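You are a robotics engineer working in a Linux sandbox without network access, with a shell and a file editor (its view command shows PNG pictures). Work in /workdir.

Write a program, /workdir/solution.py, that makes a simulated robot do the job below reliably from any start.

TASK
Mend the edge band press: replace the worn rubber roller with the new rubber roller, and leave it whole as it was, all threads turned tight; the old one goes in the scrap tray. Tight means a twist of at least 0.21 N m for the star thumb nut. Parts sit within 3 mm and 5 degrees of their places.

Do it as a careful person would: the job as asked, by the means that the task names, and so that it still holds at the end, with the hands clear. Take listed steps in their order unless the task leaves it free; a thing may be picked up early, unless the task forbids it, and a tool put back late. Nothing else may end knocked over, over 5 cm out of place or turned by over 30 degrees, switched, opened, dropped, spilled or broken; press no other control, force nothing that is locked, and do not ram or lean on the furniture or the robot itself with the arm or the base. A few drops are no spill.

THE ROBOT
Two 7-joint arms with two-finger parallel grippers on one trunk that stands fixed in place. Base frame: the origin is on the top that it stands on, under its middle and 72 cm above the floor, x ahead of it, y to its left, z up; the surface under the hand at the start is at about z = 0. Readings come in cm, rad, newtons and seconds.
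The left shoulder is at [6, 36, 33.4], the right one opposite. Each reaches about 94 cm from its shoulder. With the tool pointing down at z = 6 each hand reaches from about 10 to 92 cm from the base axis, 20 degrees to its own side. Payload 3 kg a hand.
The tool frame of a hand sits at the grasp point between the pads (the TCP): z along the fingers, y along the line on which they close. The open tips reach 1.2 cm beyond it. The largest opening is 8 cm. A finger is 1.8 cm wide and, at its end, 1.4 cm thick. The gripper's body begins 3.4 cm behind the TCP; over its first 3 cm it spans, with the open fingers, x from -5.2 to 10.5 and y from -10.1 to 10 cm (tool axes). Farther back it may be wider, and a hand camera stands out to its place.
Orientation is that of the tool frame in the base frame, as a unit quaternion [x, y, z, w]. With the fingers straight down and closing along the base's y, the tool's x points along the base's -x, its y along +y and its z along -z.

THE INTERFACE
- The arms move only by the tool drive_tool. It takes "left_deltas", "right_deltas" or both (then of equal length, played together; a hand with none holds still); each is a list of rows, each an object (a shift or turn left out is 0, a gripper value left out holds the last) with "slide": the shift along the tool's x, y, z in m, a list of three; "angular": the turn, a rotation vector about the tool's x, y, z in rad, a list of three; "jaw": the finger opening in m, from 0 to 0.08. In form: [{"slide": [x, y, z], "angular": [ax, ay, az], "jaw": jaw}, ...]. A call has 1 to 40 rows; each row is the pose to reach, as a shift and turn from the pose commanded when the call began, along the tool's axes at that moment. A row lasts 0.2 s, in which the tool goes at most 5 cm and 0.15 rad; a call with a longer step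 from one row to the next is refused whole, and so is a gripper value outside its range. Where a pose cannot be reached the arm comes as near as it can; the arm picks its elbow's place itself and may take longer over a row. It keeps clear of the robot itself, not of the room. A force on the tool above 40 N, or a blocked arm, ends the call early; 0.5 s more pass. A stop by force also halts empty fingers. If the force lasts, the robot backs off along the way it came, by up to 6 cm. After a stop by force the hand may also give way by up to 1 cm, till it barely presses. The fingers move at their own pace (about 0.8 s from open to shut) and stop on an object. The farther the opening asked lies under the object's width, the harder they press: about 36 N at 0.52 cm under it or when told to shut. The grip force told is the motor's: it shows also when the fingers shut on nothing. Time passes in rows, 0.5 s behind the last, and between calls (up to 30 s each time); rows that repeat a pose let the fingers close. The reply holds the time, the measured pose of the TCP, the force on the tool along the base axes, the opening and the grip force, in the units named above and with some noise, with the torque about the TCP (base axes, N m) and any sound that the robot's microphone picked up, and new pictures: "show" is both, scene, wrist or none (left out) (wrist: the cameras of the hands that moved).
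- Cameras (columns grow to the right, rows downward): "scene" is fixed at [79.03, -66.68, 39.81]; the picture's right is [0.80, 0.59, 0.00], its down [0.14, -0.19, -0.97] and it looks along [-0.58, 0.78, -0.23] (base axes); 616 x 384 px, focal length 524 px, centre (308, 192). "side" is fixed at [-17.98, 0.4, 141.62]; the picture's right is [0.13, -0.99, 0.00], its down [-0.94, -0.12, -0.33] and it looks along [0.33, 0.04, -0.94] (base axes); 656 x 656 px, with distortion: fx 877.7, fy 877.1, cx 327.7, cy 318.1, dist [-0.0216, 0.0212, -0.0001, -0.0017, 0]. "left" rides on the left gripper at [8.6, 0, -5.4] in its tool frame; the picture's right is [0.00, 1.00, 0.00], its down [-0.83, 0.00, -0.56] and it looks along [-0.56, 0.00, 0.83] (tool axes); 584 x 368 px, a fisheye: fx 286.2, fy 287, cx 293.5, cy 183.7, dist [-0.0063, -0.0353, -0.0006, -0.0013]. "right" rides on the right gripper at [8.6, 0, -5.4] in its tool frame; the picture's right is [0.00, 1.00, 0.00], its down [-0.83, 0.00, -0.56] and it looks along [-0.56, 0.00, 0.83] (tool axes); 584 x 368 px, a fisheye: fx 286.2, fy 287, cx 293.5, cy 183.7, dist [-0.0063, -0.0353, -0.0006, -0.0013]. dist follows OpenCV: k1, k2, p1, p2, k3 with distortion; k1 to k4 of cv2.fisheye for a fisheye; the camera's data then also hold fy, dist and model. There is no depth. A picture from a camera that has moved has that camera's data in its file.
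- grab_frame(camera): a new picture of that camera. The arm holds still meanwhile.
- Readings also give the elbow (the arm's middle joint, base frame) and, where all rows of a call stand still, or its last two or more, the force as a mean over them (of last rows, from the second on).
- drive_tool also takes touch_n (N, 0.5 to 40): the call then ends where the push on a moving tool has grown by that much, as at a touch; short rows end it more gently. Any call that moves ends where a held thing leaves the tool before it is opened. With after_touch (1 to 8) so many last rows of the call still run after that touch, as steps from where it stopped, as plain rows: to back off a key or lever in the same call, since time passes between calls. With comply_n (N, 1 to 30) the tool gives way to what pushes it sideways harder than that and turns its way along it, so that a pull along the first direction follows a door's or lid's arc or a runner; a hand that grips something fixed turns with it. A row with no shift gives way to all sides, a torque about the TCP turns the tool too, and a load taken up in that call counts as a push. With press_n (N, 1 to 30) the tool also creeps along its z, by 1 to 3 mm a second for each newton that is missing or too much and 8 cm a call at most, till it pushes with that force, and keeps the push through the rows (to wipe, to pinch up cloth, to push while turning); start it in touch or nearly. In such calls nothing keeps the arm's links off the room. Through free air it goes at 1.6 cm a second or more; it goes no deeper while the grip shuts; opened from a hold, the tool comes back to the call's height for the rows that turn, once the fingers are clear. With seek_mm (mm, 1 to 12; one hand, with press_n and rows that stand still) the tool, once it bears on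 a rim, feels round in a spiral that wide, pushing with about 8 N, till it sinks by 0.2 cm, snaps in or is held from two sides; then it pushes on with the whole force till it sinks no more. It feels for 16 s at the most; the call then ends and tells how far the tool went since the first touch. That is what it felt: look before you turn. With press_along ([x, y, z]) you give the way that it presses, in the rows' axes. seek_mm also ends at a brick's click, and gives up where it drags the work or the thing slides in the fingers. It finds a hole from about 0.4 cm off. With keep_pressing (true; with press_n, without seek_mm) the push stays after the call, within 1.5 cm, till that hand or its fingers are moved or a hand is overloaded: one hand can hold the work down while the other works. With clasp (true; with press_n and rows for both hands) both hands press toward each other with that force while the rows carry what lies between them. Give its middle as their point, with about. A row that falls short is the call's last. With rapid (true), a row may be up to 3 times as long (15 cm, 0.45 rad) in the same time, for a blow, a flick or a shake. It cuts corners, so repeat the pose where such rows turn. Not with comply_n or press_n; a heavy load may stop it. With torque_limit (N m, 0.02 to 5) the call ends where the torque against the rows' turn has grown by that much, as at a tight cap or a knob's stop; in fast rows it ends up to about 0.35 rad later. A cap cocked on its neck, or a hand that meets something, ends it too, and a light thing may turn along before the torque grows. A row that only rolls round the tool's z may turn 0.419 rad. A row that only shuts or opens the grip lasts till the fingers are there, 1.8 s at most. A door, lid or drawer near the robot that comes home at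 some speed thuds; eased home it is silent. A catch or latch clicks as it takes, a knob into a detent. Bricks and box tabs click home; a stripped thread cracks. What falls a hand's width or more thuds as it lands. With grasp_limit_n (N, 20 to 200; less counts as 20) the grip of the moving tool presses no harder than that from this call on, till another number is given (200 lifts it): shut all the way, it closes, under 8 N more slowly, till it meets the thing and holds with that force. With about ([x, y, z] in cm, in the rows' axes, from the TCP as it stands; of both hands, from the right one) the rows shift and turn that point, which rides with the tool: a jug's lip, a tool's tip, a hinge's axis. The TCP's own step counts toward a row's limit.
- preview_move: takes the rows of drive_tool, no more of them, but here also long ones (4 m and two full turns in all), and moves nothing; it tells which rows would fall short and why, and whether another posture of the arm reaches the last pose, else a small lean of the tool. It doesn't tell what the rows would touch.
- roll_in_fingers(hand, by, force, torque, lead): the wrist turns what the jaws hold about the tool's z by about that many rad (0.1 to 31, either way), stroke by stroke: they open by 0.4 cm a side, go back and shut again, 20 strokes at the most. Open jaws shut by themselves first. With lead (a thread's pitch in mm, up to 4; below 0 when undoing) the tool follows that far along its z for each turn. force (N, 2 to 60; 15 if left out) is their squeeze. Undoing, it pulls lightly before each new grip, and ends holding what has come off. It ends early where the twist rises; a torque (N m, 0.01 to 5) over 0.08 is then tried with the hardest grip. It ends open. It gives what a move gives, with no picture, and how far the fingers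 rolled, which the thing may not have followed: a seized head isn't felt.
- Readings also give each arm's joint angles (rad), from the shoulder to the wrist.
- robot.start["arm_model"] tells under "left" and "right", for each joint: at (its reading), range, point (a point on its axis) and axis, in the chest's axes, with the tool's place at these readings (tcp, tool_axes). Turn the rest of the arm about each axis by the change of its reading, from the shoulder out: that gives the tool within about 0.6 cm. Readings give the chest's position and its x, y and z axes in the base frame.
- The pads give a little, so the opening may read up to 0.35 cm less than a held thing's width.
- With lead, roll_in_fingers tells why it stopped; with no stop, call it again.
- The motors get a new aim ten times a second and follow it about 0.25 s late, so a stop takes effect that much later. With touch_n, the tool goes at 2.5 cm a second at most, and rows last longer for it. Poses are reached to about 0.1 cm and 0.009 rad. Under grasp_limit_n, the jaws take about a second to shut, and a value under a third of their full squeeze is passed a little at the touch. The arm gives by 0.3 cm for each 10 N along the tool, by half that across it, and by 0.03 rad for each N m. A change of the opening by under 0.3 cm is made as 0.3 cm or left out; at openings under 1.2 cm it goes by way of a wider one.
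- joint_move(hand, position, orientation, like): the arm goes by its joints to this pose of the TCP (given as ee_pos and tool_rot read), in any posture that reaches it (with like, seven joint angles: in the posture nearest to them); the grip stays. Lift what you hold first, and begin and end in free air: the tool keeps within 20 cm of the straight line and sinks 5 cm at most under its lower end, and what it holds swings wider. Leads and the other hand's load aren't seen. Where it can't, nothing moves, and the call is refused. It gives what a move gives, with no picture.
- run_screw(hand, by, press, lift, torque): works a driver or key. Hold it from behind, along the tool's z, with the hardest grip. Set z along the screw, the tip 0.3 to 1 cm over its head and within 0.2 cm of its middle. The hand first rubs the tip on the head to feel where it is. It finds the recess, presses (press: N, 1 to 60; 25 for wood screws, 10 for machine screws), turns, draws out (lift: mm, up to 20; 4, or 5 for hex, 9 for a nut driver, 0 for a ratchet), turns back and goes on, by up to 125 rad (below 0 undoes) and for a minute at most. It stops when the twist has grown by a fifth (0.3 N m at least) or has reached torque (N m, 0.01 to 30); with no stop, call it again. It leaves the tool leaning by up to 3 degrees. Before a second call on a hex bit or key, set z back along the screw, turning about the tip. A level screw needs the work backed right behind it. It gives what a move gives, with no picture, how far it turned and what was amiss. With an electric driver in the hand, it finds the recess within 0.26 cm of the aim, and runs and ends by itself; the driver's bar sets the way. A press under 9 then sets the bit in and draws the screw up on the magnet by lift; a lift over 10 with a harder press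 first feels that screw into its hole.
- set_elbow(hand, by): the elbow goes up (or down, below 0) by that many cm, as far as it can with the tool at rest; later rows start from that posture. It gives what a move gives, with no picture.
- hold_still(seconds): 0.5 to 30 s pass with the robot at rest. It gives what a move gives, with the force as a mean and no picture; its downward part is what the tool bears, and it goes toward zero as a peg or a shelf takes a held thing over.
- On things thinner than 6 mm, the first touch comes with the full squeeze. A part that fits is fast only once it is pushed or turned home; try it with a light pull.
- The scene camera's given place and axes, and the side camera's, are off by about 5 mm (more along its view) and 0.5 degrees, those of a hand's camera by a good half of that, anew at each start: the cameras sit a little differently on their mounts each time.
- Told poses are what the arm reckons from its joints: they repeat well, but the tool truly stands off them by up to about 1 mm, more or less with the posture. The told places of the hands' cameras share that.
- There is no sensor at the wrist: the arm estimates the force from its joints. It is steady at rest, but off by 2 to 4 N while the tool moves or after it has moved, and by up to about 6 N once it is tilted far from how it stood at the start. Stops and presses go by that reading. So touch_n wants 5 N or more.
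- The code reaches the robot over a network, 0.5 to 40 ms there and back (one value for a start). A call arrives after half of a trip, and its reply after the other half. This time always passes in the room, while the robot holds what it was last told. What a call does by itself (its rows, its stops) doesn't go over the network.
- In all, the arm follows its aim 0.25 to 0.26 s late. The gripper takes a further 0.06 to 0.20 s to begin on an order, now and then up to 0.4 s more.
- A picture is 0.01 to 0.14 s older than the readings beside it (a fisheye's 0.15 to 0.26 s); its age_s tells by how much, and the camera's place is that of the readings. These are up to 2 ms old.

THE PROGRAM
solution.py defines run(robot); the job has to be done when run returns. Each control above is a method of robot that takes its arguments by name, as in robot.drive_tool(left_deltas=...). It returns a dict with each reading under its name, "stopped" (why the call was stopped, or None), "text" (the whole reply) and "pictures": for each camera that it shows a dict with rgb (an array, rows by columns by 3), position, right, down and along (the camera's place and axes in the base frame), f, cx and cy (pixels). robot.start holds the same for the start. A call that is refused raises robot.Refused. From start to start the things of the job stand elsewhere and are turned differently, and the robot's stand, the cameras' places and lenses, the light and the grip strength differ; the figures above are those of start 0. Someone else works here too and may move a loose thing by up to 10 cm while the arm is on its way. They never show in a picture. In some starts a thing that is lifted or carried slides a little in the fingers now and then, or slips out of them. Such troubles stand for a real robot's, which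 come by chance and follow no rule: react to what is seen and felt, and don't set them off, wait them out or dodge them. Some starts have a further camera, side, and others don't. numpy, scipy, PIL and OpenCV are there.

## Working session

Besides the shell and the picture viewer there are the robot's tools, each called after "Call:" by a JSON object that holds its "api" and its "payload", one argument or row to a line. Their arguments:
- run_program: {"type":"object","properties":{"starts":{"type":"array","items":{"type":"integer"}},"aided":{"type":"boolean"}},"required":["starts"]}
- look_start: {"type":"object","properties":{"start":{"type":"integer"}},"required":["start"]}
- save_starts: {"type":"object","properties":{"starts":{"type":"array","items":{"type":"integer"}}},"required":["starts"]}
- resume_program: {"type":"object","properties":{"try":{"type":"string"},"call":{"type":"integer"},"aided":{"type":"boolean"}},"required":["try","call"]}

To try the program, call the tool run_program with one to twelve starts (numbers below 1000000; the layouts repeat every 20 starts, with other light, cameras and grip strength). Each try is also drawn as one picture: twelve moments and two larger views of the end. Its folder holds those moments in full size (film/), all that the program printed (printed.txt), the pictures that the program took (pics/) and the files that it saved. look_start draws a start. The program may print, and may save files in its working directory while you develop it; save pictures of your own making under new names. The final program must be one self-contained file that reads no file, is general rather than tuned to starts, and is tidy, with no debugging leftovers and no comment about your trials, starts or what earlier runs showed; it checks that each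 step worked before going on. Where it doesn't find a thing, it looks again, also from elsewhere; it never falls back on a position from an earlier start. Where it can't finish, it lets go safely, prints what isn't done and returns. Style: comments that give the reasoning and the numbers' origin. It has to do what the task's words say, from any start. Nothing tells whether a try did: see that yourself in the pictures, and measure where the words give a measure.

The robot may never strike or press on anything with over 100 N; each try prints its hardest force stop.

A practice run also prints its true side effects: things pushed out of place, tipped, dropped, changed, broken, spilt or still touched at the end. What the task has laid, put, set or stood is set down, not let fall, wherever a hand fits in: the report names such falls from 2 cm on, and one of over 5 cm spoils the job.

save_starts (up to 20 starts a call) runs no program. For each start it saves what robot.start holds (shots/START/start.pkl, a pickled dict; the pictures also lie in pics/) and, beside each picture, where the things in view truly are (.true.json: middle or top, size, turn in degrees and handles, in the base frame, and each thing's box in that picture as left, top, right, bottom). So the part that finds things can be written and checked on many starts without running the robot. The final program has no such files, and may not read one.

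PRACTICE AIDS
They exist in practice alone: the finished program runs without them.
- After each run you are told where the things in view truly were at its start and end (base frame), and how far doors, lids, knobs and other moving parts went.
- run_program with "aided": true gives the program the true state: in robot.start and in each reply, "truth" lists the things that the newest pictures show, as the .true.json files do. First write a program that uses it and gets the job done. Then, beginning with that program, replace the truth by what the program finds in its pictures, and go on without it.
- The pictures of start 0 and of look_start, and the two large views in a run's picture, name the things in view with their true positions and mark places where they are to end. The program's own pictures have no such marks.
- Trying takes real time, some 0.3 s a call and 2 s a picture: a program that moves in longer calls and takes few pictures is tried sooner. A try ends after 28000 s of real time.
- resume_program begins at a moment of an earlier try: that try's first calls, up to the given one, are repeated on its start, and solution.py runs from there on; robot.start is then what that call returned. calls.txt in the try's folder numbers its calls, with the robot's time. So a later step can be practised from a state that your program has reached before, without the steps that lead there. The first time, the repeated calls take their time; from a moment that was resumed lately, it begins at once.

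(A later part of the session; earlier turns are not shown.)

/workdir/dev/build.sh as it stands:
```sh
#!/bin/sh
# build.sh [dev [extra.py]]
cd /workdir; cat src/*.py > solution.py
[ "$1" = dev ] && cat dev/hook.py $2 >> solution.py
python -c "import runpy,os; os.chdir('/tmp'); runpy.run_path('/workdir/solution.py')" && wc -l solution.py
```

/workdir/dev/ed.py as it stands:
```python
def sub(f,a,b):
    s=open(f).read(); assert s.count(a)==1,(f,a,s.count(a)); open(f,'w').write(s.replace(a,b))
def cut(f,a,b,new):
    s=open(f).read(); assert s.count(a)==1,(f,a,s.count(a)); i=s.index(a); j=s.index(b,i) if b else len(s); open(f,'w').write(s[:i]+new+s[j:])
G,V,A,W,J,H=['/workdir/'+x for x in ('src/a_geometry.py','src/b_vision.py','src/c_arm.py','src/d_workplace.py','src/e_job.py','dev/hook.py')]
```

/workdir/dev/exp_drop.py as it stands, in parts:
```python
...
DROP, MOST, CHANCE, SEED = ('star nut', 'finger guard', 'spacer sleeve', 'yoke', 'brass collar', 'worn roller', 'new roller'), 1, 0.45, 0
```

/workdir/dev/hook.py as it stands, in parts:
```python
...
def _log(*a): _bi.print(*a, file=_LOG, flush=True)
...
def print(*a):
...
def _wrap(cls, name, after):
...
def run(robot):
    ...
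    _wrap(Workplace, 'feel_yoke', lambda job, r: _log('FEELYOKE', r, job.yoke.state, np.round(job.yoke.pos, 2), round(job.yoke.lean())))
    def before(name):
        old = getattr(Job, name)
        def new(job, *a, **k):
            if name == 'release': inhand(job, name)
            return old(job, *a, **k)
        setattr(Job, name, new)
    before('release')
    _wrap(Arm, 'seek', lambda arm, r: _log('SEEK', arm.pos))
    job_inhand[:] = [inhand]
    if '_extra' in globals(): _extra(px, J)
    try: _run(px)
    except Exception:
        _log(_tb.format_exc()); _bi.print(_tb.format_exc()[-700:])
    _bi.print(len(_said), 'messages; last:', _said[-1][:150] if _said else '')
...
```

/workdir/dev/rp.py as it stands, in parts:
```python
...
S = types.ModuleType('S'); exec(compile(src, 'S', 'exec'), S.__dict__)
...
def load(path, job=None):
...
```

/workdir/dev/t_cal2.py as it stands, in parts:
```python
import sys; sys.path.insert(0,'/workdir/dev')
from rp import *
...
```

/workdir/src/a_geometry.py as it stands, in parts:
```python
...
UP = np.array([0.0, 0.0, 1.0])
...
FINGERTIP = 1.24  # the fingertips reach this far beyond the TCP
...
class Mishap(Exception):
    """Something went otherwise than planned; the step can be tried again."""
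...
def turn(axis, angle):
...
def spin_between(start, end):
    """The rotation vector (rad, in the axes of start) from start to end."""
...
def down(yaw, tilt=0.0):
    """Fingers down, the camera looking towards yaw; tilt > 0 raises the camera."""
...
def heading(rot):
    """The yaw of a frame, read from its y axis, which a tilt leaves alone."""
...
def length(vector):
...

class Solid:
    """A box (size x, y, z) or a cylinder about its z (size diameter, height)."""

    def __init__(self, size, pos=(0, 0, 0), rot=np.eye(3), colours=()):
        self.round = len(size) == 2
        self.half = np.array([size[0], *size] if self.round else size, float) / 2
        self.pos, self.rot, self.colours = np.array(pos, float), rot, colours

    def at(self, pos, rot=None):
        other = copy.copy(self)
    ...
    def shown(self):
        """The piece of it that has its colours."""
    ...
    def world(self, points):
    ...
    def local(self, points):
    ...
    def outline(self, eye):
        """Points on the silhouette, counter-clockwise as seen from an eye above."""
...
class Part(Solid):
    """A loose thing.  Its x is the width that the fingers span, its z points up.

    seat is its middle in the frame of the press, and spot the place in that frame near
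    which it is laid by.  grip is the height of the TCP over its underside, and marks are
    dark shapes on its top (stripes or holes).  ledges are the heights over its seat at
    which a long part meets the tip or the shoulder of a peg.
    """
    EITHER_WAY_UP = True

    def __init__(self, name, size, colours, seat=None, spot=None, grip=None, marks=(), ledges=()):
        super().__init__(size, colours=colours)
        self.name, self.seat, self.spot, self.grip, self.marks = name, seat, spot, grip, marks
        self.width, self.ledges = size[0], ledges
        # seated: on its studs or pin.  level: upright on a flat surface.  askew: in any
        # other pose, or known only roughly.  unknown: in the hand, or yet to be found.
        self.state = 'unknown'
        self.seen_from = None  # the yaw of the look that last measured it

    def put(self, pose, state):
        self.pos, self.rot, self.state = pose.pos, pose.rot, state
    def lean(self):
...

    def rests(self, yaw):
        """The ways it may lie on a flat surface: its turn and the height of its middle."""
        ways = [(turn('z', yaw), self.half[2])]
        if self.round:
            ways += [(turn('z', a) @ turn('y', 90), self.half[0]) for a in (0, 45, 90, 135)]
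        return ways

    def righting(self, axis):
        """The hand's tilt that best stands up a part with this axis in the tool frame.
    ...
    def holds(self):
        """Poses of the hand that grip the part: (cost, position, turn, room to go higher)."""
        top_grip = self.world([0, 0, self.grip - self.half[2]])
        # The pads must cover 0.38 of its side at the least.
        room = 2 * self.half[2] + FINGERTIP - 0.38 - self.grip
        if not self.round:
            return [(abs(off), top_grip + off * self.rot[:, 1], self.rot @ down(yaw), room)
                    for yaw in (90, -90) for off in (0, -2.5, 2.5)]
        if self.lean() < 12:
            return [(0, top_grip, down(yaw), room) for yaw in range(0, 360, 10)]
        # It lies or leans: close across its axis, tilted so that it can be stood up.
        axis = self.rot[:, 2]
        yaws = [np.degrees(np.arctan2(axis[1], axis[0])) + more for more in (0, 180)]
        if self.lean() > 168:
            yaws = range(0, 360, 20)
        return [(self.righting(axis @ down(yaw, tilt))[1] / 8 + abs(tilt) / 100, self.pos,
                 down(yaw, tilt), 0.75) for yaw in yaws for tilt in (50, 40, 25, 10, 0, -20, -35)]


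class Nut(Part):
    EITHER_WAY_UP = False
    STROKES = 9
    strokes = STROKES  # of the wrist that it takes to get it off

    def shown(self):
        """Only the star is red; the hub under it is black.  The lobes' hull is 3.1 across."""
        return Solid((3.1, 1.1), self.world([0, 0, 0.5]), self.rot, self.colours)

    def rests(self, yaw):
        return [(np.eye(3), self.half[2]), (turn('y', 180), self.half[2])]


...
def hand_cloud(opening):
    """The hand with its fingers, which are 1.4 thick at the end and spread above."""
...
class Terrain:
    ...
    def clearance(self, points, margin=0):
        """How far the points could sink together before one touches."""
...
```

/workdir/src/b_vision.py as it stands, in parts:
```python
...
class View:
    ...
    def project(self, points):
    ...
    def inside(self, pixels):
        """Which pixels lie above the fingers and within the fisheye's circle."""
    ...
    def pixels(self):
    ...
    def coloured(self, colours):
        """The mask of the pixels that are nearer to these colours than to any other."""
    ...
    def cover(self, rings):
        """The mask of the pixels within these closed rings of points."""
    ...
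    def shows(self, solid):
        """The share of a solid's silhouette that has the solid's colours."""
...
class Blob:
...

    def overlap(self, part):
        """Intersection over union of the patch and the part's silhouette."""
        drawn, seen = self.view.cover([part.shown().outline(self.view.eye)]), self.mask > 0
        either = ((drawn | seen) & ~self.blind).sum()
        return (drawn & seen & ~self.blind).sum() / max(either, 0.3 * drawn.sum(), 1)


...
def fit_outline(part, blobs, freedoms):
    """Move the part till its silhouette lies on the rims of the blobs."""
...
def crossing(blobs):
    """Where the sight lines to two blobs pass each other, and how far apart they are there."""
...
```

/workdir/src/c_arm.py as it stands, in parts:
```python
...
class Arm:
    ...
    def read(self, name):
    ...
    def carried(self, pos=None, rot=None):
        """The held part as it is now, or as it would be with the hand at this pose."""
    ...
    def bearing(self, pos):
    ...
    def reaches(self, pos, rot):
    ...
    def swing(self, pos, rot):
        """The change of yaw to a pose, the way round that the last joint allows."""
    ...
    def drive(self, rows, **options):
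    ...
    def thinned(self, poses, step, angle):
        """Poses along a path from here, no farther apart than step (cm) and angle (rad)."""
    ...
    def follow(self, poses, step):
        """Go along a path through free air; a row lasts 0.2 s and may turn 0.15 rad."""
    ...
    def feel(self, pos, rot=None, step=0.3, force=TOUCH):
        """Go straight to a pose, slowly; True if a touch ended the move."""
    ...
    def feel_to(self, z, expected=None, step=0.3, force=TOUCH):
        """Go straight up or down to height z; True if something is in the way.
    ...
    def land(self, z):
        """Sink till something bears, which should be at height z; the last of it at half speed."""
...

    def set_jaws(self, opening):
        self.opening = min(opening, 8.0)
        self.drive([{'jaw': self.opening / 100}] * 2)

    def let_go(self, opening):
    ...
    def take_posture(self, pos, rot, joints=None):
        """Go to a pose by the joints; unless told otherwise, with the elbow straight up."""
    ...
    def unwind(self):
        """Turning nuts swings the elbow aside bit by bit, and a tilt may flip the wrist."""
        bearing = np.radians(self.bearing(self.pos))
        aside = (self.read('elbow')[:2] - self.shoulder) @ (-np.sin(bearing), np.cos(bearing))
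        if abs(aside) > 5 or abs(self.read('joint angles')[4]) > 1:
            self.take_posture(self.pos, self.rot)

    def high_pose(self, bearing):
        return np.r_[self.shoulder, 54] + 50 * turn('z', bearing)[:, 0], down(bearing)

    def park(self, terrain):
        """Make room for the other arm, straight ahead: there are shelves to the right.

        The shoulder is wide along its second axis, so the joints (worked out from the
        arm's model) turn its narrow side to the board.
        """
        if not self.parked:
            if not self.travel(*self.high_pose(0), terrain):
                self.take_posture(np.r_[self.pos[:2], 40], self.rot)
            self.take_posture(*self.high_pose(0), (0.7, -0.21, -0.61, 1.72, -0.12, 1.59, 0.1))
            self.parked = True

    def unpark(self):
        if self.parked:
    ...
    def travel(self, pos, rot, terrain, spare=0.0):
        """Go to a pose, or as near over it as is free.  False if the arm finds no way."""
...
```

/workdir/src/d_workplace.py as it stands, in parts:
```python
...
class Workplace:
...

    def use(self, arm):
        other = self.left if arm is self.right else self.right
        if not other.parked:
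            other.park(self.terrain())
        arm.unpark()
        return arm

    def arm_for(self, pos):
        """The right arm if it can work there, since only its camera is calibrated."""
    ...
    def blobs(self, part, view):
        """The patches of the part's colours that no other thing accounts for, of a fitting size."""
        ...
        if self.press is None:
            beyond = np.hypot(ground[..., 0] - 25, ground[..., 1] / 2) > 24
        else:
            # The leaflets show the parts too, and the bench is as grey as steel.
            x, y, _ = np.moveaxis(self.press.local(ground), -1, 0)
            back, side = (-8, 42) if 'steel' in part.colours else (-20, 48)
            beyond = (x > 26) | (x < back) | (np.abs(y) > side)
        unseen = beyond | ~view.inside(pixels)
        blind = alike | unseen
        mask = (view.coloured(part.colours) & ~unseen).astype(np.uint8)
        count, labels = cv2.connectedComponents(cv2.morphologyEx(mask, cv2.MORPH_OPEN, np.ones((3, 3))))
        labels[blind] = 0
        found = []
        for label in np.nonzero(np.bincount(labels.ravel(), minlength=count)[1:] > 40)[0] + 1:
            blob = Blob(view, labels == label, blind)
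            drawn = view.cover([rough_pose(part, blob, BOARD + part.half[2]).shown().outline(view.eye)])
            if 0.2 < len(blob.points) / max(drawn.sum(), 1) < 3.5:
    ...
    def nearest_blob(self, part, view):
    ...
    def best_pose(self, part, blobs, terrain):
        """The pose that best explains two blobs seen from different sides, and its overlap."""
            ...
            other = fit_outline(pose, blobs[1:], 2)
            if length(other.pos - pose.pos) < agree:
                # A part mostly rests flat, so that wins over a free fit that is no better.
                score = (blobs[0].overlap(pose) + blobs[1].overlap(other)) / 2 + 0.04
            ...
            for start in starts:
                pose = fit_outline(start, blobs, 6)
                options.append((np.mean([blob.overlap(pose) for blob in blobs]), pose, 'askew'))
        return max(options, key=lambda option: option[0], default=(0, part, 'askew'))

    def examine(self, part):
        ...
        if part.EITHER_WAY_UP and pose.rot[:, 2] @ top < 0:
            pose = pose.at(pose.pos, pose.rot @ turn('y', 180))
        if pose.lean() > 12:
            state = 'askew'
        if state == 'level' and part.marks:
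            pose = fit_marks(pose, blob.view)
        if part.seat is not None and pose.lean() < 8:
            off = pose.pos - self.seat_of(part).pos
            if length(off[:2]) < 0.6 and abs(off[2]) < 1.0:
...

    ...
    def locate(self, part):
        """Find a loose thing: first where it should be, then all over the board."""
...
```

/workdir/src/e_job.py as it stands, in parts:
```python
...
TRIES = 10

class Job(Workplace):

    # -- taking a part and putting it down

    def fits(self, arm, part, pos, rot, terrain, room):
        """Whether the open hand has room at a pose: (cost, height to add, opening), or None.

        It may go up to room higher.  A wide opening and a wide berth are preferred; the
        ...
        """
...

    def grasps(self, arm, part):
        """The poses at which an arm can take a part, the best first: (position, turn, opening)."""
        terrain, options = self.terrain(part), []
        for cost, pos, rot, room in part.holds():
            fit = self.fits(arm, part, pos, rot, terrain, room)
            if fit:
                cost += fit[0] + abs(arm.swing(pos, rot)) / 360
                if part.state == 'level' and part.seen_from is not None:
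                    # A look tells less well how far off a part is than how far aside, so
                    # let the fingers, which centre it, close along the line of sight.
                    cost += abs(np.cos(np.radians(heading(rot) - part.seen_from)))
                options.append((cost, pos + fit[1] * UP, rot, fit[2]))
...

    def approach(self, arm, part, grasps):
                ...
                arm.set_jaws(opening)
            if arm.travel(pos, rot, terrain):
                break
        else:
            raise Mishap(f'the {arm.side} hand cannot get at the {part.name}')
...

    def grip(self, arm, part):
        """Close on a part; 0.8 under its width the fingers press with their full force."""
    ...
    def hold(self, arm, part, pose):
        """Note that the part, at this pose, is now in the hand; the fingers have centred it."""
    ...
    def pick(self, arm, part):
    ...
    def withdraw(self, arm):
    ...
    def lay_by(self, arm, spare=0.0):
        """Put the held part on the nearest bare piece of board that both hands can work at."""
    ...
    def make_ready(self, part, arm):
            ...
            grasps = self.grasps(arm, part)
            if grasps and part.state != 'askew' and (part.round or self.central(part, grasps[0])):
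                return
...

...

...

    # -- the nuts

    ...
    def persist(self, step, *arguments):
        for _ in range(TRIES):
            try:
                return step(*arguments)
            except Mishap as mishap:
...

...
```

View /workdir/pics/t.png

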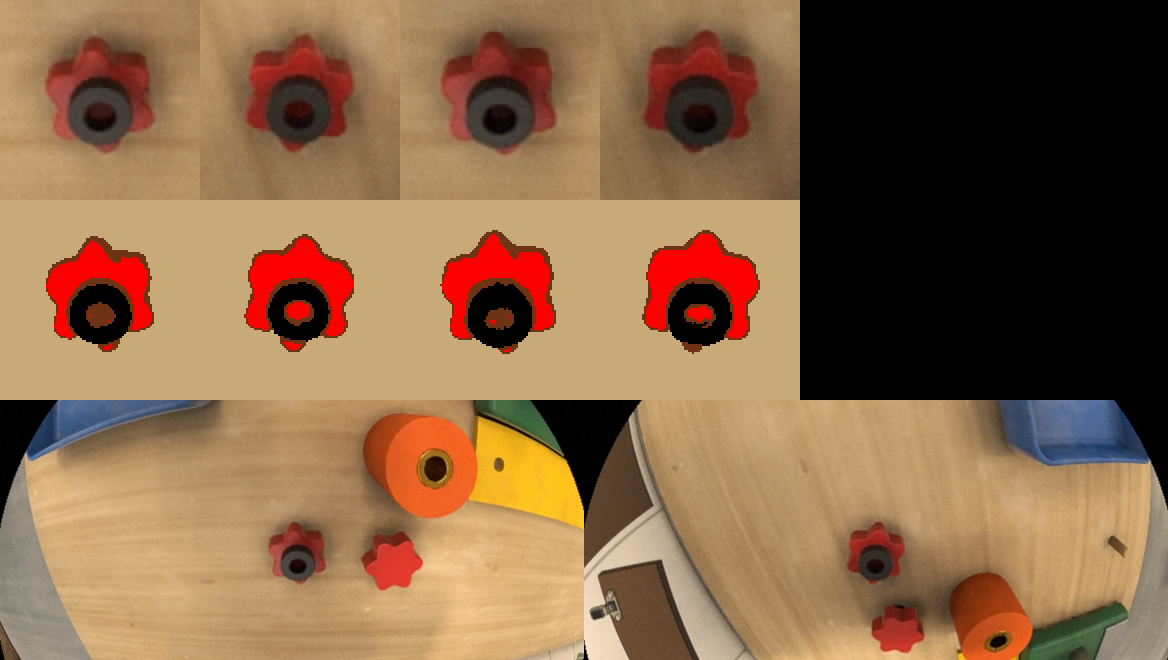

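```bash
cd /workdir && cp -r src /tmp/src_ctx4 && cat > /tmp/e1.py <<'E'
import sys; sys.path.insert(0,'/workdir/dev')
from ed import *
# ---- geometry
sub(G,'''    EITHER_WAY_UP = True

    def __init__''','''    EITHER_WAY_UP = True
    HIDDEN_BY = ()  # its own colours that may cover the piece which is looked for

    def __init__''')
sub(G,'''        self.seen_from = None  # the yaw of the look that last measured it
''','''        self.seen_from = None    # the yaw of the look that last measured it
        self.overturned = False  # the guard with its stripes down; its pose is kept upright
''')
sub(G,'''    def rests(self, yaw):
        """The ways it may lie''','''    def flipped(self):
        """The other way up, with the same silhouette."""
        other = self.at(self.pos, self.rot @ turn('y', 180))
        return other.at(self.pos + self.shown().pos - other.shown().pos)

    def belied(self, views):
        """Whether the views show that it is the other way up."""
        return False

    def rests(self, yaw):
        """The ways it may lie''')
sub(G,'''        if self.lean() < 12:
            return [(0, top_grip, down(yaw), room) for yaw in range(0, 360, 10)]
''','''        if self.lean() < 12:
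            # Beside something high there may be room only for a hand that leans away.
            tilts = (0,) if self.state == 'seated' else (0, -20, 20, -35, 35)
            return [(abs(tilt) / 5, top_grip, down(yaw, tilt), room)
                    for yaw in range(0, 360, 10) for tilt in tilts]
''')
sub(G,'''        return [(self.righting(axis @ down(yaw, tilt))[1] / 8 + abs(tilt) / 100, self.pos,
                 down(yaw, tilt), 0.75) for yaw in yaws for tilt in (50, 40, 25, 10, 0, -20, -35)]
''','''        return [(self.righting(axis @ down(yaw, tilt))[1] / 8 + abs(tilt) / 100, self.shown().pos,
                 down(yaw, tilt), 0.95) for yaw in yaws for tilt in (50, 40, 25, 10, 0, -20, -35)]

    def slides(self):
        """The level directions in which it can be dragged; on its side it would roll in others."""
        if self.round and abs(self.rot[2, 2]) < 0.9:
            axis = self.rot[:, 2] * (1, 1, 0) / length(self.rot[:2, 2])
            return [axis, -axis]
        return [turn('z', heading(self.rot) + yaw)[:, 0] for yaw in (0, 180, 45, -45, 135, -135, 90, -90)]
''')
sub(G,'''    EITHER_WAY_UP = False
    STROKES''','''    EITHER_WAY_UP = False
    HIDDEN_BY = ('black',)
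    STROKES''')
sub(G,'''    def rests(self, yaw):
        return [(np.eye(3), self.half[2]), (turn('y', 180), self.half[2])]
''','''    def belied(self, views):
        """The black hub tells; unless it shows clearly, it is underneath."""
        def hub_seen(nut):
            hub = Solid((1.8, 1.0), nut.world([0, 0, -0.55]), nut.rot, self.HIDDEN_BY)
            return max(view.shows(hub) for view in views)
        return hub_seen(self.flipped()) > hub_seen(self) + 0.2 * self.rot[2, 2]

    def rests(self, yaw):
        return [(np.eye(3), self.half[2]), (turn('y', 180), self.half[2])]
''')
# ---- arm
cut(A,'''        bearing = np.radians(self.bearing(self.pos))
        aside''','''    def high_pose''','''        joints = self.read('joint angles')
        aside = joints[0] - self.sign * np.radians(self.bearing(self.pos))
        if abs(aside) > 0.35 or abs(joints[4]) > 1:
            self.take_posture(self.pos, self.rot)

''')
sub(A,'''        if not self.parked:
            if not self.travel(*self.high_pose(0), terrain):
                self.take_posture(np.r_[self.pos[:2], 40], self.rot)
''','''        if not self.parked:
            above = np.r_[self.pos[:2], max(self.pos[2], 38)]
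            if not self.travel(above, down(heading(self.rot)), terrain):
                self.take_posture(above, self.rot)
            self.unwind()
            self.travel(*self.high_pose(0), terrain)
''')
sub(A,'''    def set_jaws(self, opening):''','''    def drag(self, shift):
        """Slide what the fingers stand on; they grip it better than it grips the wood."""
        rows = self.rows(self.thinned([(self.pos + shift, self.rot)], 0.5, 0.05))
        self.drive([{}] * 3 + rows, press_n=12, press_along=(-UP @ self.rot).tolist())

    def set_jaws(self, opening):''')
# ---- workplace
sub(W,'''    def use(self, arm):
        other = self.left if arm is self.right else self.right
        if not other.parked:
            other.park(self.terrain())
''','''    def other(self, arm):
        return self.left if arm is self.right else self.right

    def use(self, arm):
        if not self.other(arm).parked:
            self.other(arm).park(self.terrain())
''')
sub(W,"        blind = alike | unseen\n","        blind = alike | unseen | view.coloured(part.HIDDEN_BY)\n")
sub(W,"            if length(other.pos - pose.pos) < agree:\n","            if length(other.pos - pose.pos) < agree and not pose.belied([blobs[0].view]):\n")
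sub(W,'''                pose = fit_outline(start, blobs, 6)
''','''                pose = fit_outline(start, blobs, 6)
                if pose.belied([blob.view for blob in blobs]):
                    pose = pose.flipped()
''')
sub(W,'''            pose = pose.at(pose.pos, pose.rot @ turn('y', 180))
        if pose.lean() > 12:
''','''            pose = pose.flipped()
        # The stripes cover a fifth of the guard's top; its underside is plain.
        part.overturned = part is self.guard and blob.dark_share() < 0.07
        if pose.lean() > 12 or part.overturned:
''')
sub(W,"        if part.seat is not None and pose.lean() < 8:\n","        if part.seat is not None and pose.lean() < 8 and not part.overturned:\n")
sub(V,'''    def overlap(self, part):''','''    def dark_share(self):
        return self.view.coloured(('black', 'brown'))[(self.mask > 0) & ~self.blind].mean()

    def overlap(self, part):''')
# ---- job
sub(J,'''class Job(Workplace):

''','''class Job(Workplace):

    def __init__(self, robot):
        super().__init__(robot)
        self.tried = []  # the grasps that were tried in this step

''')
sub(J,'''    def grasps(self, arm, part):
        """The poses at which an arm can take a part, the best first: (position, turn, opening)."""
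        terrain, options = self.terrain(part), []
''','''    def grasps(self, arm, part, terrain=None):
        """The poses at which an arm can take a part, the best first: (position, turn, opening)."""
        terrain, options = terrain or self.terrain(part), []
''')
sub(J,'''                cost += fit[0] + abs(arm.swing(pos, rot)) / 360
''','''                cost += fit[0] + abs(arm.swing(pos, rot)) / 360
                # What did not work before is likely to fail in the same way again.
                cost += sum(2 for place, turned in self.tried
                            if length(place - pos) < 1.5 and length(spin_between(turned, rot)) < 0.5)
''')
sub(J,'''            if arm.travel(pos, rot, terrain):
                break
''','''            self.tried.append((pos, rot))
            if arm.travel(pos, rot, terrain):
                break
''')
cut(J,'''            if grasps and part.state != 'askew' and (part.round''','''    # -- the nuts''','''            if grasps and part.state != 'askew':
                pos, rot, _ = grasps[0]
                if abs(part.local(pos)[1]) < 0.5 and rot[2, 2] < -0.99:
                    return
            self.move_aside(part)
        raise Mishap(f'the {part.name} will not stand')

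    def move_aside(self, part):
        """Take a part, however it lies, and lay it by as nearly upright as one go allows."""
        for _ in range(3):
            first = self.arm_for(part.pos)
            for arm in (first, self.other(first)):
                if self.grasps(arm, part):
                    self.pick(arm, part)
                    return self.lay_by(self.hand_over(arm) if part.overturned else arm)
            self.drag_out(part)
            self.locate(part)
        raise Mishap(f'there is no room to grip the {part.name}')

    def ways_out(self, arm, part, terrain):
        """The shifts, the shortest first, that slide a part past all else to where it can be gripped."""
        cloud = part.cloud()
        bears = min(terrain.clearance(cloud), 0) - 0.3
        for distance, direction in itertools.product((3, 6, 9), part.slides()):
            goal = part.at(part.pos + distance * direction, None if part.round else turn('z', heading(part.rot)))
            goal.pos[2] -= terrain.clearance(goal.cloud())
            # It lags behind the fingers a little, so they go a cm farther.
            shift = (distance + 1) * direction
            if terrain.clearance(swept(cloud, shift)) > bears and self.grasps(arm, goal, terrain):
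                yield shift

    def drag_out(self, part):
        """Press the shut fingers on a part that has fallen close to something, and slide it away."""
        arm, terrain = self.use(self.arm_for(part.pos)), self.terrain(part)
        top = np.r_[part.pos[:2], part.top(*part.pos[:2, None])]
        arm.set_jaws(0)
        for shift, margin in itertools.product(self.ways_out(arm, part, terrain), (1.2, 0.6, 0.2)):
            for tilt, yaw in itertools.product((0, -20, 20, -35, 35), range(0, 360, 15)):
                rot = down(heading(part.rot) + yaw, tilt)
                pos = top - rot @ (-0.9 * np.sign(tilt), 0, FINGERTIP)  # the tips' lowest edge
                hand = pos + hand_cloud(0) @ rot.T
                if (arm.reaches(pos, rot) and arm.reaches(pos + shift, rot)
                        and terrain.clearance(swept(hand, shift), margin) > 0
                        and arm.travel(pos, rot, self.terrain())):
                    if arm.land(pos[2]) or arm.feel_to(pos[2] - 1.5):
                        arm.drag(shift)
                        part.put(part.at(part.pos + shift), 'askew')
                    return self.withdraw(arm)
        raise Mishap(f'the {part.name} lies where the hand cannot get at it')

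    def hand_over(self, giver):
        """Turn the held guard over by giving it to the other hand, which is returned.

        The hands meet level, face to face, high enough for the cameras under them to clear
        the press.  They grip 3 cm apart, as a finger is 1.8 wide.
        """
        taker, part, terrain = self.other(giver), giver.part, self.terrain()
        try:
            if not giver.travel(np.array([42.0, 0, 32]), down(90 * giver.sign, -90), terrain):
                raise Mishap(f'the {giver.side} hand finds no way to the other')
            pose = giver.carried().flipped()
            gripped = pose.local(giver.pos)[1]
            pos = pose.world([0, gripped - np.copysign(3, gripped), part.grip - part.half[2]])
            rot = max((pose.rot @ down(yaw) for yaw in (90, -90)), key=lambda option: -option[2, 0])
            taker.unpark()
            taker.set_jaws(8)
            if not taker.travel(pos - 14 * rot[:, 2], rot, terrain) or taker.feel(pos, rot, 0.5) and taker.feel(pos, rot):
                raise Mishap(f'the {taker.side} hand finds no way to the other')
            self.grip(taker, part)
            self.hold(taker, part, pose)
            giver.let_go(8)
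            part.overturned = False
        finally:
            for arm in (giver, taker):
                if not arm.load and not arm.parked:
                    arm.set_jaws(8)
                    arm.follow([(arm.pos - 12 * arm.rot[:, 2], arm.rot)], 1.5)
                    arm.park(terrain)
        return taker

''')
sub(J,'''        for _ in range(TRIES):
            try:
                return step''','''        self.tried.clear()
        for _ in range(TRIES):
            try:
                return step''')
sub(G,'''class Solid:
''','''def swept(points, shift):
    """The points at every cm or so of a shift."""
    return np.vstack([points + step for step in np.linspace(0 * shift, shift, int(length(shift)) + 2)])


class Solid:
''')
E
python /tmp/e1.py && cat > /tmp/a.py <<'E'
import sys; sys.path.insert(0,'/workdir/dev')
from rp import *
np.set_printoptions(precision=2,suppress=True)
for a,b in ((108,112),(142,146),(205,209)):
    job,v=load(f'/workdir/runs/020_start35/v{a:04d}.pkl'); _,v2=load(f'/workdir/runs/020_start35/v{b:04d}.pkl')
    part=min(job.nuts,key=lambda n:S.length(n.pos-(42.1,-9.2,2.9)))
    bl=job.nearest_blob(part,v); pairs=[[bl,s] for s in job.blobs(part,v2)]
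    sc,p,st=job.best_pose(part,min(pairs,key=lambda p:S.crossing(p)[1]),job.terrain(part))
    print(a,b,round(sc,2),p.pos,round(p.lean()),st)
# dark share of guard in all close views
out=[]
for f in sorted(glob.glob('/workdir/runs/0[12][07]_start*/v*.pkl')):
    n,side,pic,mount,wood,press,things,truth=pickle.load(open(f,'rb'))
    if not press or not truth: continue
    t=[t for t in truth if t['name']=='finger guard' and 'centre' in t]
    if not t or t[0]['centre'][2]>9: continue
    job,v=load(f)
    c=np.array(t[0]['centre'])
    if S.length(v.project(c)-(293,150))>60 or S.length(c-v.eye)>36: continue
    job.guard.pos=c
    bl=job.nearest_blob(job.guard,v)
    if bl: out.append((round(bl.dark_share(),2),t[0]['tilt']))
print(sorted(out))
E
python /tmp/a.py
```

```text
108 112 0.86 [42.16 -9.22  2.85] 180 level
142 146 0.89 [42.16 -9.2   2.85] 180 level
205 209 0.89 [42.13 -9.22  2.85] 180 level
[(np.float64(0.0), 180), (np.float64(0.0), 180), (np.float64(0.0), 180), (np.float64(0.0), 180), (np.float64(0.0), 180), (np.float64(0.0), 180), (np.float64(0.0), 180), (np.float64(0.0), 180), (np.float64(0.0), 180), (np.float64(0.0), 180), (np.float64(0.0), 180), (np.float64(0.0), 180), (np.float64(0.0), 180), (np.float64(0.0), 180), (np.float64(0.0), 180), (np.float64(0.0), 180), (np.float64(0.0), 180), (np.float64(0.0), 180), (np.float64(0.0), 180), (np.float64(0.0), 180), (np.float64(0.0), 180), (np.float64(0.0), 180), (np.float64(0.0), 180), (np.float64(0.0), 180), (np.float64(0.0), 180), (np.float64(0.0), 180), (np.float64(0.0), 180), (np.float64(0.0), 180), (np.float64(0.01), 180), (np.float64(0.1), 0), (np.float64(0.1), 0), (np.float64(0.1), 0), (np.float64(0.1), 0), (np.float64(0.1), 0), (np.float64(0.1), 0), (np.float64(0.1), 0), (np.float64(0.1), 0), (np.float64(0.1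), 0), (np.float64(0.11), 0), (np.float64(0.11), 0), (np.float64(0.11), 0), (np.float64(0.11), 0), (np.float64(0.11), 0), (np.float64(0.12), 0), (np.float64(0.12), 0), (np.float64(0.12), 0), (np.float64(0.12), 0), (np.float64(0.12), 0), (np.float64(0.12), 0), (np.float64(0.12), 0), (np.float64(0.13), 0), (np.float64(0.13), 0)]
```

```bash
cd /workdir && sed -i 's/blob.dark_share() < 0.07/blob.dark_share() < 0.04/; s/The stripes cover a fifth of the guard.s top; its underside is plain./The stripes make over a tenth of the guard'"'"'s top look dark; its underside is plain./' src/d_workplace.py && cat > /tmp/a.py <<'E'
import sys,os; sys.path.insert(0,'/workdir/dev')
from rp import *
for d in sorted(glob.glob('/workdir/runs/0[12]*_start*')):
    out=[]
    for f in sorted(glob.glob(d+'/v*.pkl'))[1:7]:
        try: job,v=load(f)
        except Exception as e: continue
        if job.press is None or job.guard.state!='seated': continue
        m=v.cover([job.guard.outline(v.eye)])&v.inside(v.pixels())&~v.coloured(('red',))
        g=v.tint[...,2][m]
        out.append('%.2f/%.2f'%(v.coloured(('black','brown'))[m].mean(),(g<np.median(g)-0.6).mean()))
    if out: print(os.path.basename(d),*out)
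E
python /tmp/a.py | tail -32
```

```text
013_start13 0.11/0.20 0.05/0.16 0.18/0.23 0.13/0.22 0.12/0.21 0.15/0.23
013_start17 0.13/0.22 0.15/0.23 0.20/0.25 0.15/0.25 0.15/0.23 0.16/0.24
013_start2 0.13/0.23 0.15/0.24 0.19/0.25 0.15/0.24 0.14/0.23 0.16/0.26
013_start6 0.12/0.21
013_start7 0.13/0.22 0.14/0.22 0.20/0.25 0.13/0.23 0.14/0.23 0.15/0.23
014_start1 0.12/0.22 0.13/0.23 0.18/0.23 0.16/0.29 0.16/0.28 0.13/0.24
014_start13 0.11/0.20 0.15/0.23 0.17/0.23 0.13/0.22 0.12/0.21 0.15/0.23
014_start7 0.13/0.22 0.15/0.23 0.20/0.25 0.13/0.23 0.13/0.23 0.15/0.23
016_start0 0.13/0.22 0.16/0.24 0.19/0.24 0.14/0.24 0.14/0.24 0.16/0.24
016_start1 0.12/0.22 0.14/0.23 0.18/0.23 0.16/0.29 0.16/0.28 0.14/0.24
016_start13 0.11/0.20 0.15/0.23 0.18/0.23 0.13/0.22 0.13/0.21 0.15/0.23
016_start17 0.13/0.22 0.16/0.24 0.20/0.25 0.15/0.25 0.15/0.24 0.16/0.24
017_start10 0.13/0.22 0.16/0.24 0.21/0.25 0.14/0.24 0.14/0.24 0.16/0.24
017_start11 0.12/0.21 0.15/0.24 0.20/0.23 0.15/0.26 0.14/0.23 0.16/0.24
017_start2 0.13/0.22 0.16/0.24 0.19/0.24 0.14/0.24 0.14/0.24 0.16/0.25
017_start23 0.12/0.21 0.15/0.23 0.19/0.23 0.13/0.22 0.13/0.21 0.16/0.24
017_start24 0.12/0.21 0.15/0.22 0.19/0.23 0.14/0.26 0.16/0.28 0.15/0.23
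017_start25 0.13/0.21 0.16/0.23 0.19/0.24 0.12/0.21 0.14/0.22 0.16/0.23
017_start26 0.11/0.21 0.15/0.22 0.18/0.24 0.13/0.23 0.12/0.23 0.15/0.24
017_start29 0.11/0.21 0.15/0.22 0.18/0.23 0.12/0.24 0.12/0.24 0.15/0.23
017_start32 0.10/0.19 0.15/0.21 0.18/0.23 0.12/0.22 0.12/0.22 0.14/0.22
017_start39 0.12/0.21 0.15/0.23 0.18/0.24 0.13/0.25 0.13/0.25 0.15/0.23
017_start7 0.13/0.22 0.15/0.23 0.20/0.25 0.13/0.23 0.14/0.23 0.16/0.23
017_start8 0.11/0.21 0.15/0.23 0.17/0.22 0.16/0.29 0.15/0.29 0.15/0.24
020_start20 0.13/0.22 0.17/0.24 0.19/0.24 0.13/0.25 0.16/0.27 0.16/0.24
020_start26 0.11/0.21 0.15/0.23 0.18/0.24 0.13/0.23 0.12/0.23 0.15/0.24
020_start27 0.10/0.20 0.14/0.21 0.19/0.23 0.12/0.22 0.12/0.22 0.14/0.22
020_start29 0.11/0.21 0.15/0.22 0.18/0.23 0.12/0.24 0.12/0.24 0.14/0.23
020_start34 0.12/0.21 0.15/0.24 0.16/0.22 0.14/0.29 0.15/0.31 0.14/0.23
020_start35 0.13/0.22 0.16/0.24 0.21/0.26 0.14/0.25 0.14/0.25 0.16/0.24
020_start36 0.12/0.21 0.15/0.23 0.19/0.23 0.14/0.25 0.13/0.22 0.15/0.23
020_start38 0.13/0.23 0.16/0.24 0.19/0.24 0.14/0.25 0.14/0.24 0.16/0.24
```

```bash
cd /workdir && cat > /tmp/e2.py <<'E'
import sys; sys.path.insert(0,'/workdir/dev')
from ed import *
sub(W,"blob.dark_share() < 0.04","blob.dark_share() < 0.1")
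sub(W,"The stripes make over a tenth of the guard's top look dark;","The stripes cover a fifth of the guard's top;")
sub(V,"""        return self.view.coloured(('black', 'brown'))[(self.mask > 0) & ~self.blind].mean()
""","""        \"\"\"The share of the patch that is about half as bright as most of it, or darker.\"\"\"
        light = self.view.tint[(self.mask > 0) & ~self.blind, 2]
        return (light < np.median(light) - 0.6).mean()
""")
sub(H,"    _wrap(Arm, 'seek'","""    _wrap(Job, 'drag_out', lambda job, r, p: _log('DRAGGED', p.name, np.round(p.pos, 1)))
    _wrap(Job, 'hand_over', lambda job, r, a: _log('HANDED', r.side))
    _wrap(Arm, 'seek'""")
E
python /tmp/e2.py; cat > dev/exp_flip.py <<'E'

# practice: turn the guard over when it is first taken off
_pick = Job.pick
_done = []
def pick(self, arm, part):
    r = _pick(self, arm, part)
    if part is self.guard and not _done:
        _done.append(1); part.overturned = True
    return r
Job.pick = pick
E
cat > dev/st.sh <<'E'
#!/bin/sh
# st.sh NNN : notable lines of a batch
for d in /workdir/runs/$1_start*; do echo "== $(basename $d) $(grep -c . $d/log.txt) lines, $(grep -o ' t[0-9]* ' $d/log.txt | tail -1)"; grep -E "^(SAY|DROP|DRAGGED|HANDED|FEELYOKE|Traceback)" $d/log.txt | cut -c1-${2:-110} | sed 's/SAY Trying again, as /  ~/' | uniq -c | sed 's/^ *1 //'; done
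E
chmod +x dev/st.sh; dev/build.sh dev dev/exp_flip.py
```

```text
1884 solution.py
```

Call:
{"api": "run_program", "payload": {
  "starts": [34,38],
  "aided": true
}}

```text
start 34: the program ran to its end; ended at 1302 s after 753 calls; force stops 0; side effects: none; picture: runs/022_start34/film.png
truly, at the start (base frame, cm): steel roller middle [27.9, 18.0, 6.8], turned -90.0 degrees; steel roller middle [27.9, 8.0, 6.8], turned -90.0 degrees; new rubber roller middle [28.2, -3.7, 3.8], turned -73.0 degrees; brass collar middle [27.9, 13.0, 8.8], turned -90.0 degrees; roller yoke middle [27.9, 13.0, 9.8], turned -90.0 degrees; spacer sleeve middle [27.9, 22.8, 11.1], turned -90.0 degrees; spacer sleeve middle [27.9, 3.2, 11.1], turned -90.0 degrees; finger guard middle [27.9, 13.0, 12.3], turned -90.0 degrees; star thumb nut middle [27.9, 22.8, 13.6], turned -90.0 degrees; star thumb nut middle [27.9, 3.2, 13.6], turned -90.0 degrees; worn rubber roller middle [27.9, 13.0, 6.2], turned -90.0 degrees; scrap top [28.9, -19.0, 2.2], turned -90.0 degrees; lid middle [81.0, 11.0, 23.6], turned 70.0 degrees; hinge leaflet middle [64.4, -9.5, 13.3], turned -90.0 degrees; white spirit bottle middle [81.0, 11.0, 12.2], turned 70.0 degrees; press leaflet middle [64.7, 37.4, 13.3], turned -90.0 degrees
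truly, at the end (base frame, cm): steel roller middle [27.8, 17.9, 6.8], turned -90.0 degrees; steel roller middle [27.8, 7.9, 6.8], turned -90.0 degrees; new rubber roller middle [27.8, 13.0, 6.2], turned -56.0 degrees; brass collar middle [27.8, 13.0, 8.8], turned -73.0 degrees; roller yoke middle [27.8, 13.0, 9.8], turned -90.0 degrees; spacer sleeve middle [27.9, 22.7, 11.1], turned 129.0 degrees; spacer sleeve middle [27.8, 3.2, 11.1], turned -18.0 degrees; finger guard middle [27.7, 12.9, 12.3], turned -90.0 degrees; star thumb nut middle [27.8, 22.7, 13.6], turned 142.0 degrees; star thumb nut middle [27.8, 3.1, 13.6], turned 12.0 degrees; worn rubber roller middle [29.2, -19.4, 4.2], turned -89.0 degrees; scrap top [28.9, -19.1, 2.2], turned -90.0 degrees
truly, parts that move: clamp screw turns from 0 (shut) to 1080 (open) degrees: 0 at the start, 0 to 0 on the way, 0 at the end
3 messages; last: The press is mended, and the worn roller is in the scrap tray.

start 38: the program ran to its end; ended at 1262 s after 676 calls; force stops 1, the hardest at 40 N; side effects: none; picture: runs/022_start38/film.png
truly, at the start (base frame, cm): steel roller middle [27.9, 18.0, 6.8], turned -90.0 degrees; steel roller middle [27.9, 8.0, 6.8], turned -90.0 degrees; new rubber roller middle [27.8, -3.2, 3.8], turned 88.0 degrees; brass collar middle [27.9, 13.0, 8.8], turned -90.0 degrees; roller yoke middle [27.9, 13.0, 9.8], turned -90.0 degrees; finger guard middle [27.9, 13.0, 12.3], turned -90.0 degrees; star thumb nut middle [27.9, 22.8, 13.6], turned -90.0 degrees; star thumb nut middle [27.9, 3.2, 13.6], turned -90.0 degrees; worn rubber roller middle [27.9, 13.0, 6.2], turned -90.0 degrees; scrap top [28.9, -19.0, 2.2], turned -90.0 degrees;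 lid middle [81.0, 11.0, 23.6], turned 70.0 degrees; hinge leaflet middle [64.4, -9.5, 13.3], turned -90.0 degrees; press leaflet middle [64.4, 35.5, 13.3], turned -90.0 degrees; white spirit bottle middle [81.0, 11.0, 12.2], turned 70.0 degrees
truly, at the end (base frame, cm): steel roller middle [27.8, 18.0, 6.8], turned -90.0 degrees; steel roller middle [27.8, 8.0, 6.8], turned -90.0 degrees; new rubber roller middle [27.8, 12.9, 6.2], turned 108.0 degrees; brass collar middle [27.8, 13.0, 8.8], turned -60.0 degrees; roller yoke middle [27.8, 13.0, 9.8], turned -90.0 degrees; spacer sleeve middle [27.9, 3.1, 11.1], turned -130.0 degrees; finger guard middle [27.8, 12.9, 12.3], turned -90.0 degrees; star thumb nut middle [27.8, 22.8, 13.6], turned -116.0 degrees; star thumb nut middle [27.8, 3.2, 13.6], turned -112.0 degrees; worn rubber roller middle [29.4, -19.0, 4.2], turned -81.0 degrees; scrap top [28.9, -19.0, 2.2], turned -90.0 degrees
1 messages; last: The press is mended, and the worn roller is in the scrap tray.
```

```bash
cd /workdir; dev/st.sh 022; grep -n -B22 -A22 -m1 HANDED runs/022_start34/log.txt | cut -c1-190; grep -n "40 N\|force" runs/022_start38/log.txt | cut -c1-220 | head
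```

```text
== 022_start34 650 lines,  t1302 
  ~the right hand was stopped on its way.
  ~the spacer sleeve did not go on.
SAY The press is mended, and the worn roller is in the scrap tray.
== 022_start38 578 lines,  t1262 
      2 HANDED left
SAY The press is mended, and the worn roller is in the scrap tray.
38:54 t65 drive r 6 T [37.92, -5.14, 5.27] yaw 89.93 z(-0.001 0.346) F [-1.1, 2.0, -2.3] gap 4.37 q [0.269, -1.998] el [22, -27, 60] the force on the tool changed by as much as was asked; the c 
68:87 t156 drive r 6 T [43.51, -5.88, 3.56] yaw -159.85 z(-0.002 -0.000) F [-1.0, 2.2, -0.7] gap 3.04 q [0.337, -2.538] el [25, -27, 58] the force on the tool changed by as much as was asked; the c 
96:117 t252 drive r 6 T [35.03, -10.0, 3.45] yaw -140.23 z(-0.004 -0.001) F [0.0, 0.9, 1.0] gap 3.04 q [-0.229, -2.33] el [26, -35, 59] the force on the tool changed by as much as was asked; the c 
128:154 t323 drive l 6 T [47.7, 16.16, 3.03] yaw -89.68 z(0.000 0.000) F [-0.1, 1.1, 1.1] gap 5.15 q [2.7, -0.417] el [29, 41, 56] the force on the tool changed by as much as was asked; the c 
151:181 t364 drive r 6 T [39.47, -10.02, 3.13] yaw -40.35 z(-0.004 0.001) F [0.3, 1.5, -0.5] gap 1.92 q [0.688, 1.321] el [20, -24, 60] the force on the tool changed by as much as was asked; the c 
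169:201 t395 drive r 6 T [43.55, -11.01, 3.15] yaw -50.05 z(0.000 0.000) F [1.3, 0.8, -0.2] gap 1.92 q [0.696, 1.36] el [22, -24, 59] the force on the tool changed by as much as was asked; the c 
187:221 t423 drive r 6 T [40.89, 13.08, 3.13] yaw 90.41 z(-0.003 0.003) F [1.4, 1.7, -0.5] gap 2.78 q [0.761, -0.48] el [24, -17, 53] the force on the tool changed by as much as was asked; the c 
205:241 t453 drive r 6 T [37.99, -14.98, 3.23] yaw -0.23 z(0.010 0.004) F [0.1, 1.1, -1.9] gap 2.73 q [0.613, 0.564] el [20, -26, 61] the force on the tool changed by as much as was asked; the c 
237:281 t515 drive r 6 T [48.47, -3.09, 5.27] yaw 60.00 z(0.000 0.000) F [0.2, 1.0, 0.0] gap 4.37 q [0.581, -0.332] el [24, -24, 58] the force on the tool changed by as much as was asked; the c 
269:322 t578 drive l 6 T [29.4, -19.15, 5.63] yaw -40.24 z(-0.003 -0.003) F [1.8, 0.6, 0.1] gap 4.29 q [1.114, 0.503] el [16, 14, 55] the force on the tool changed by as much as was asked; the c 
```

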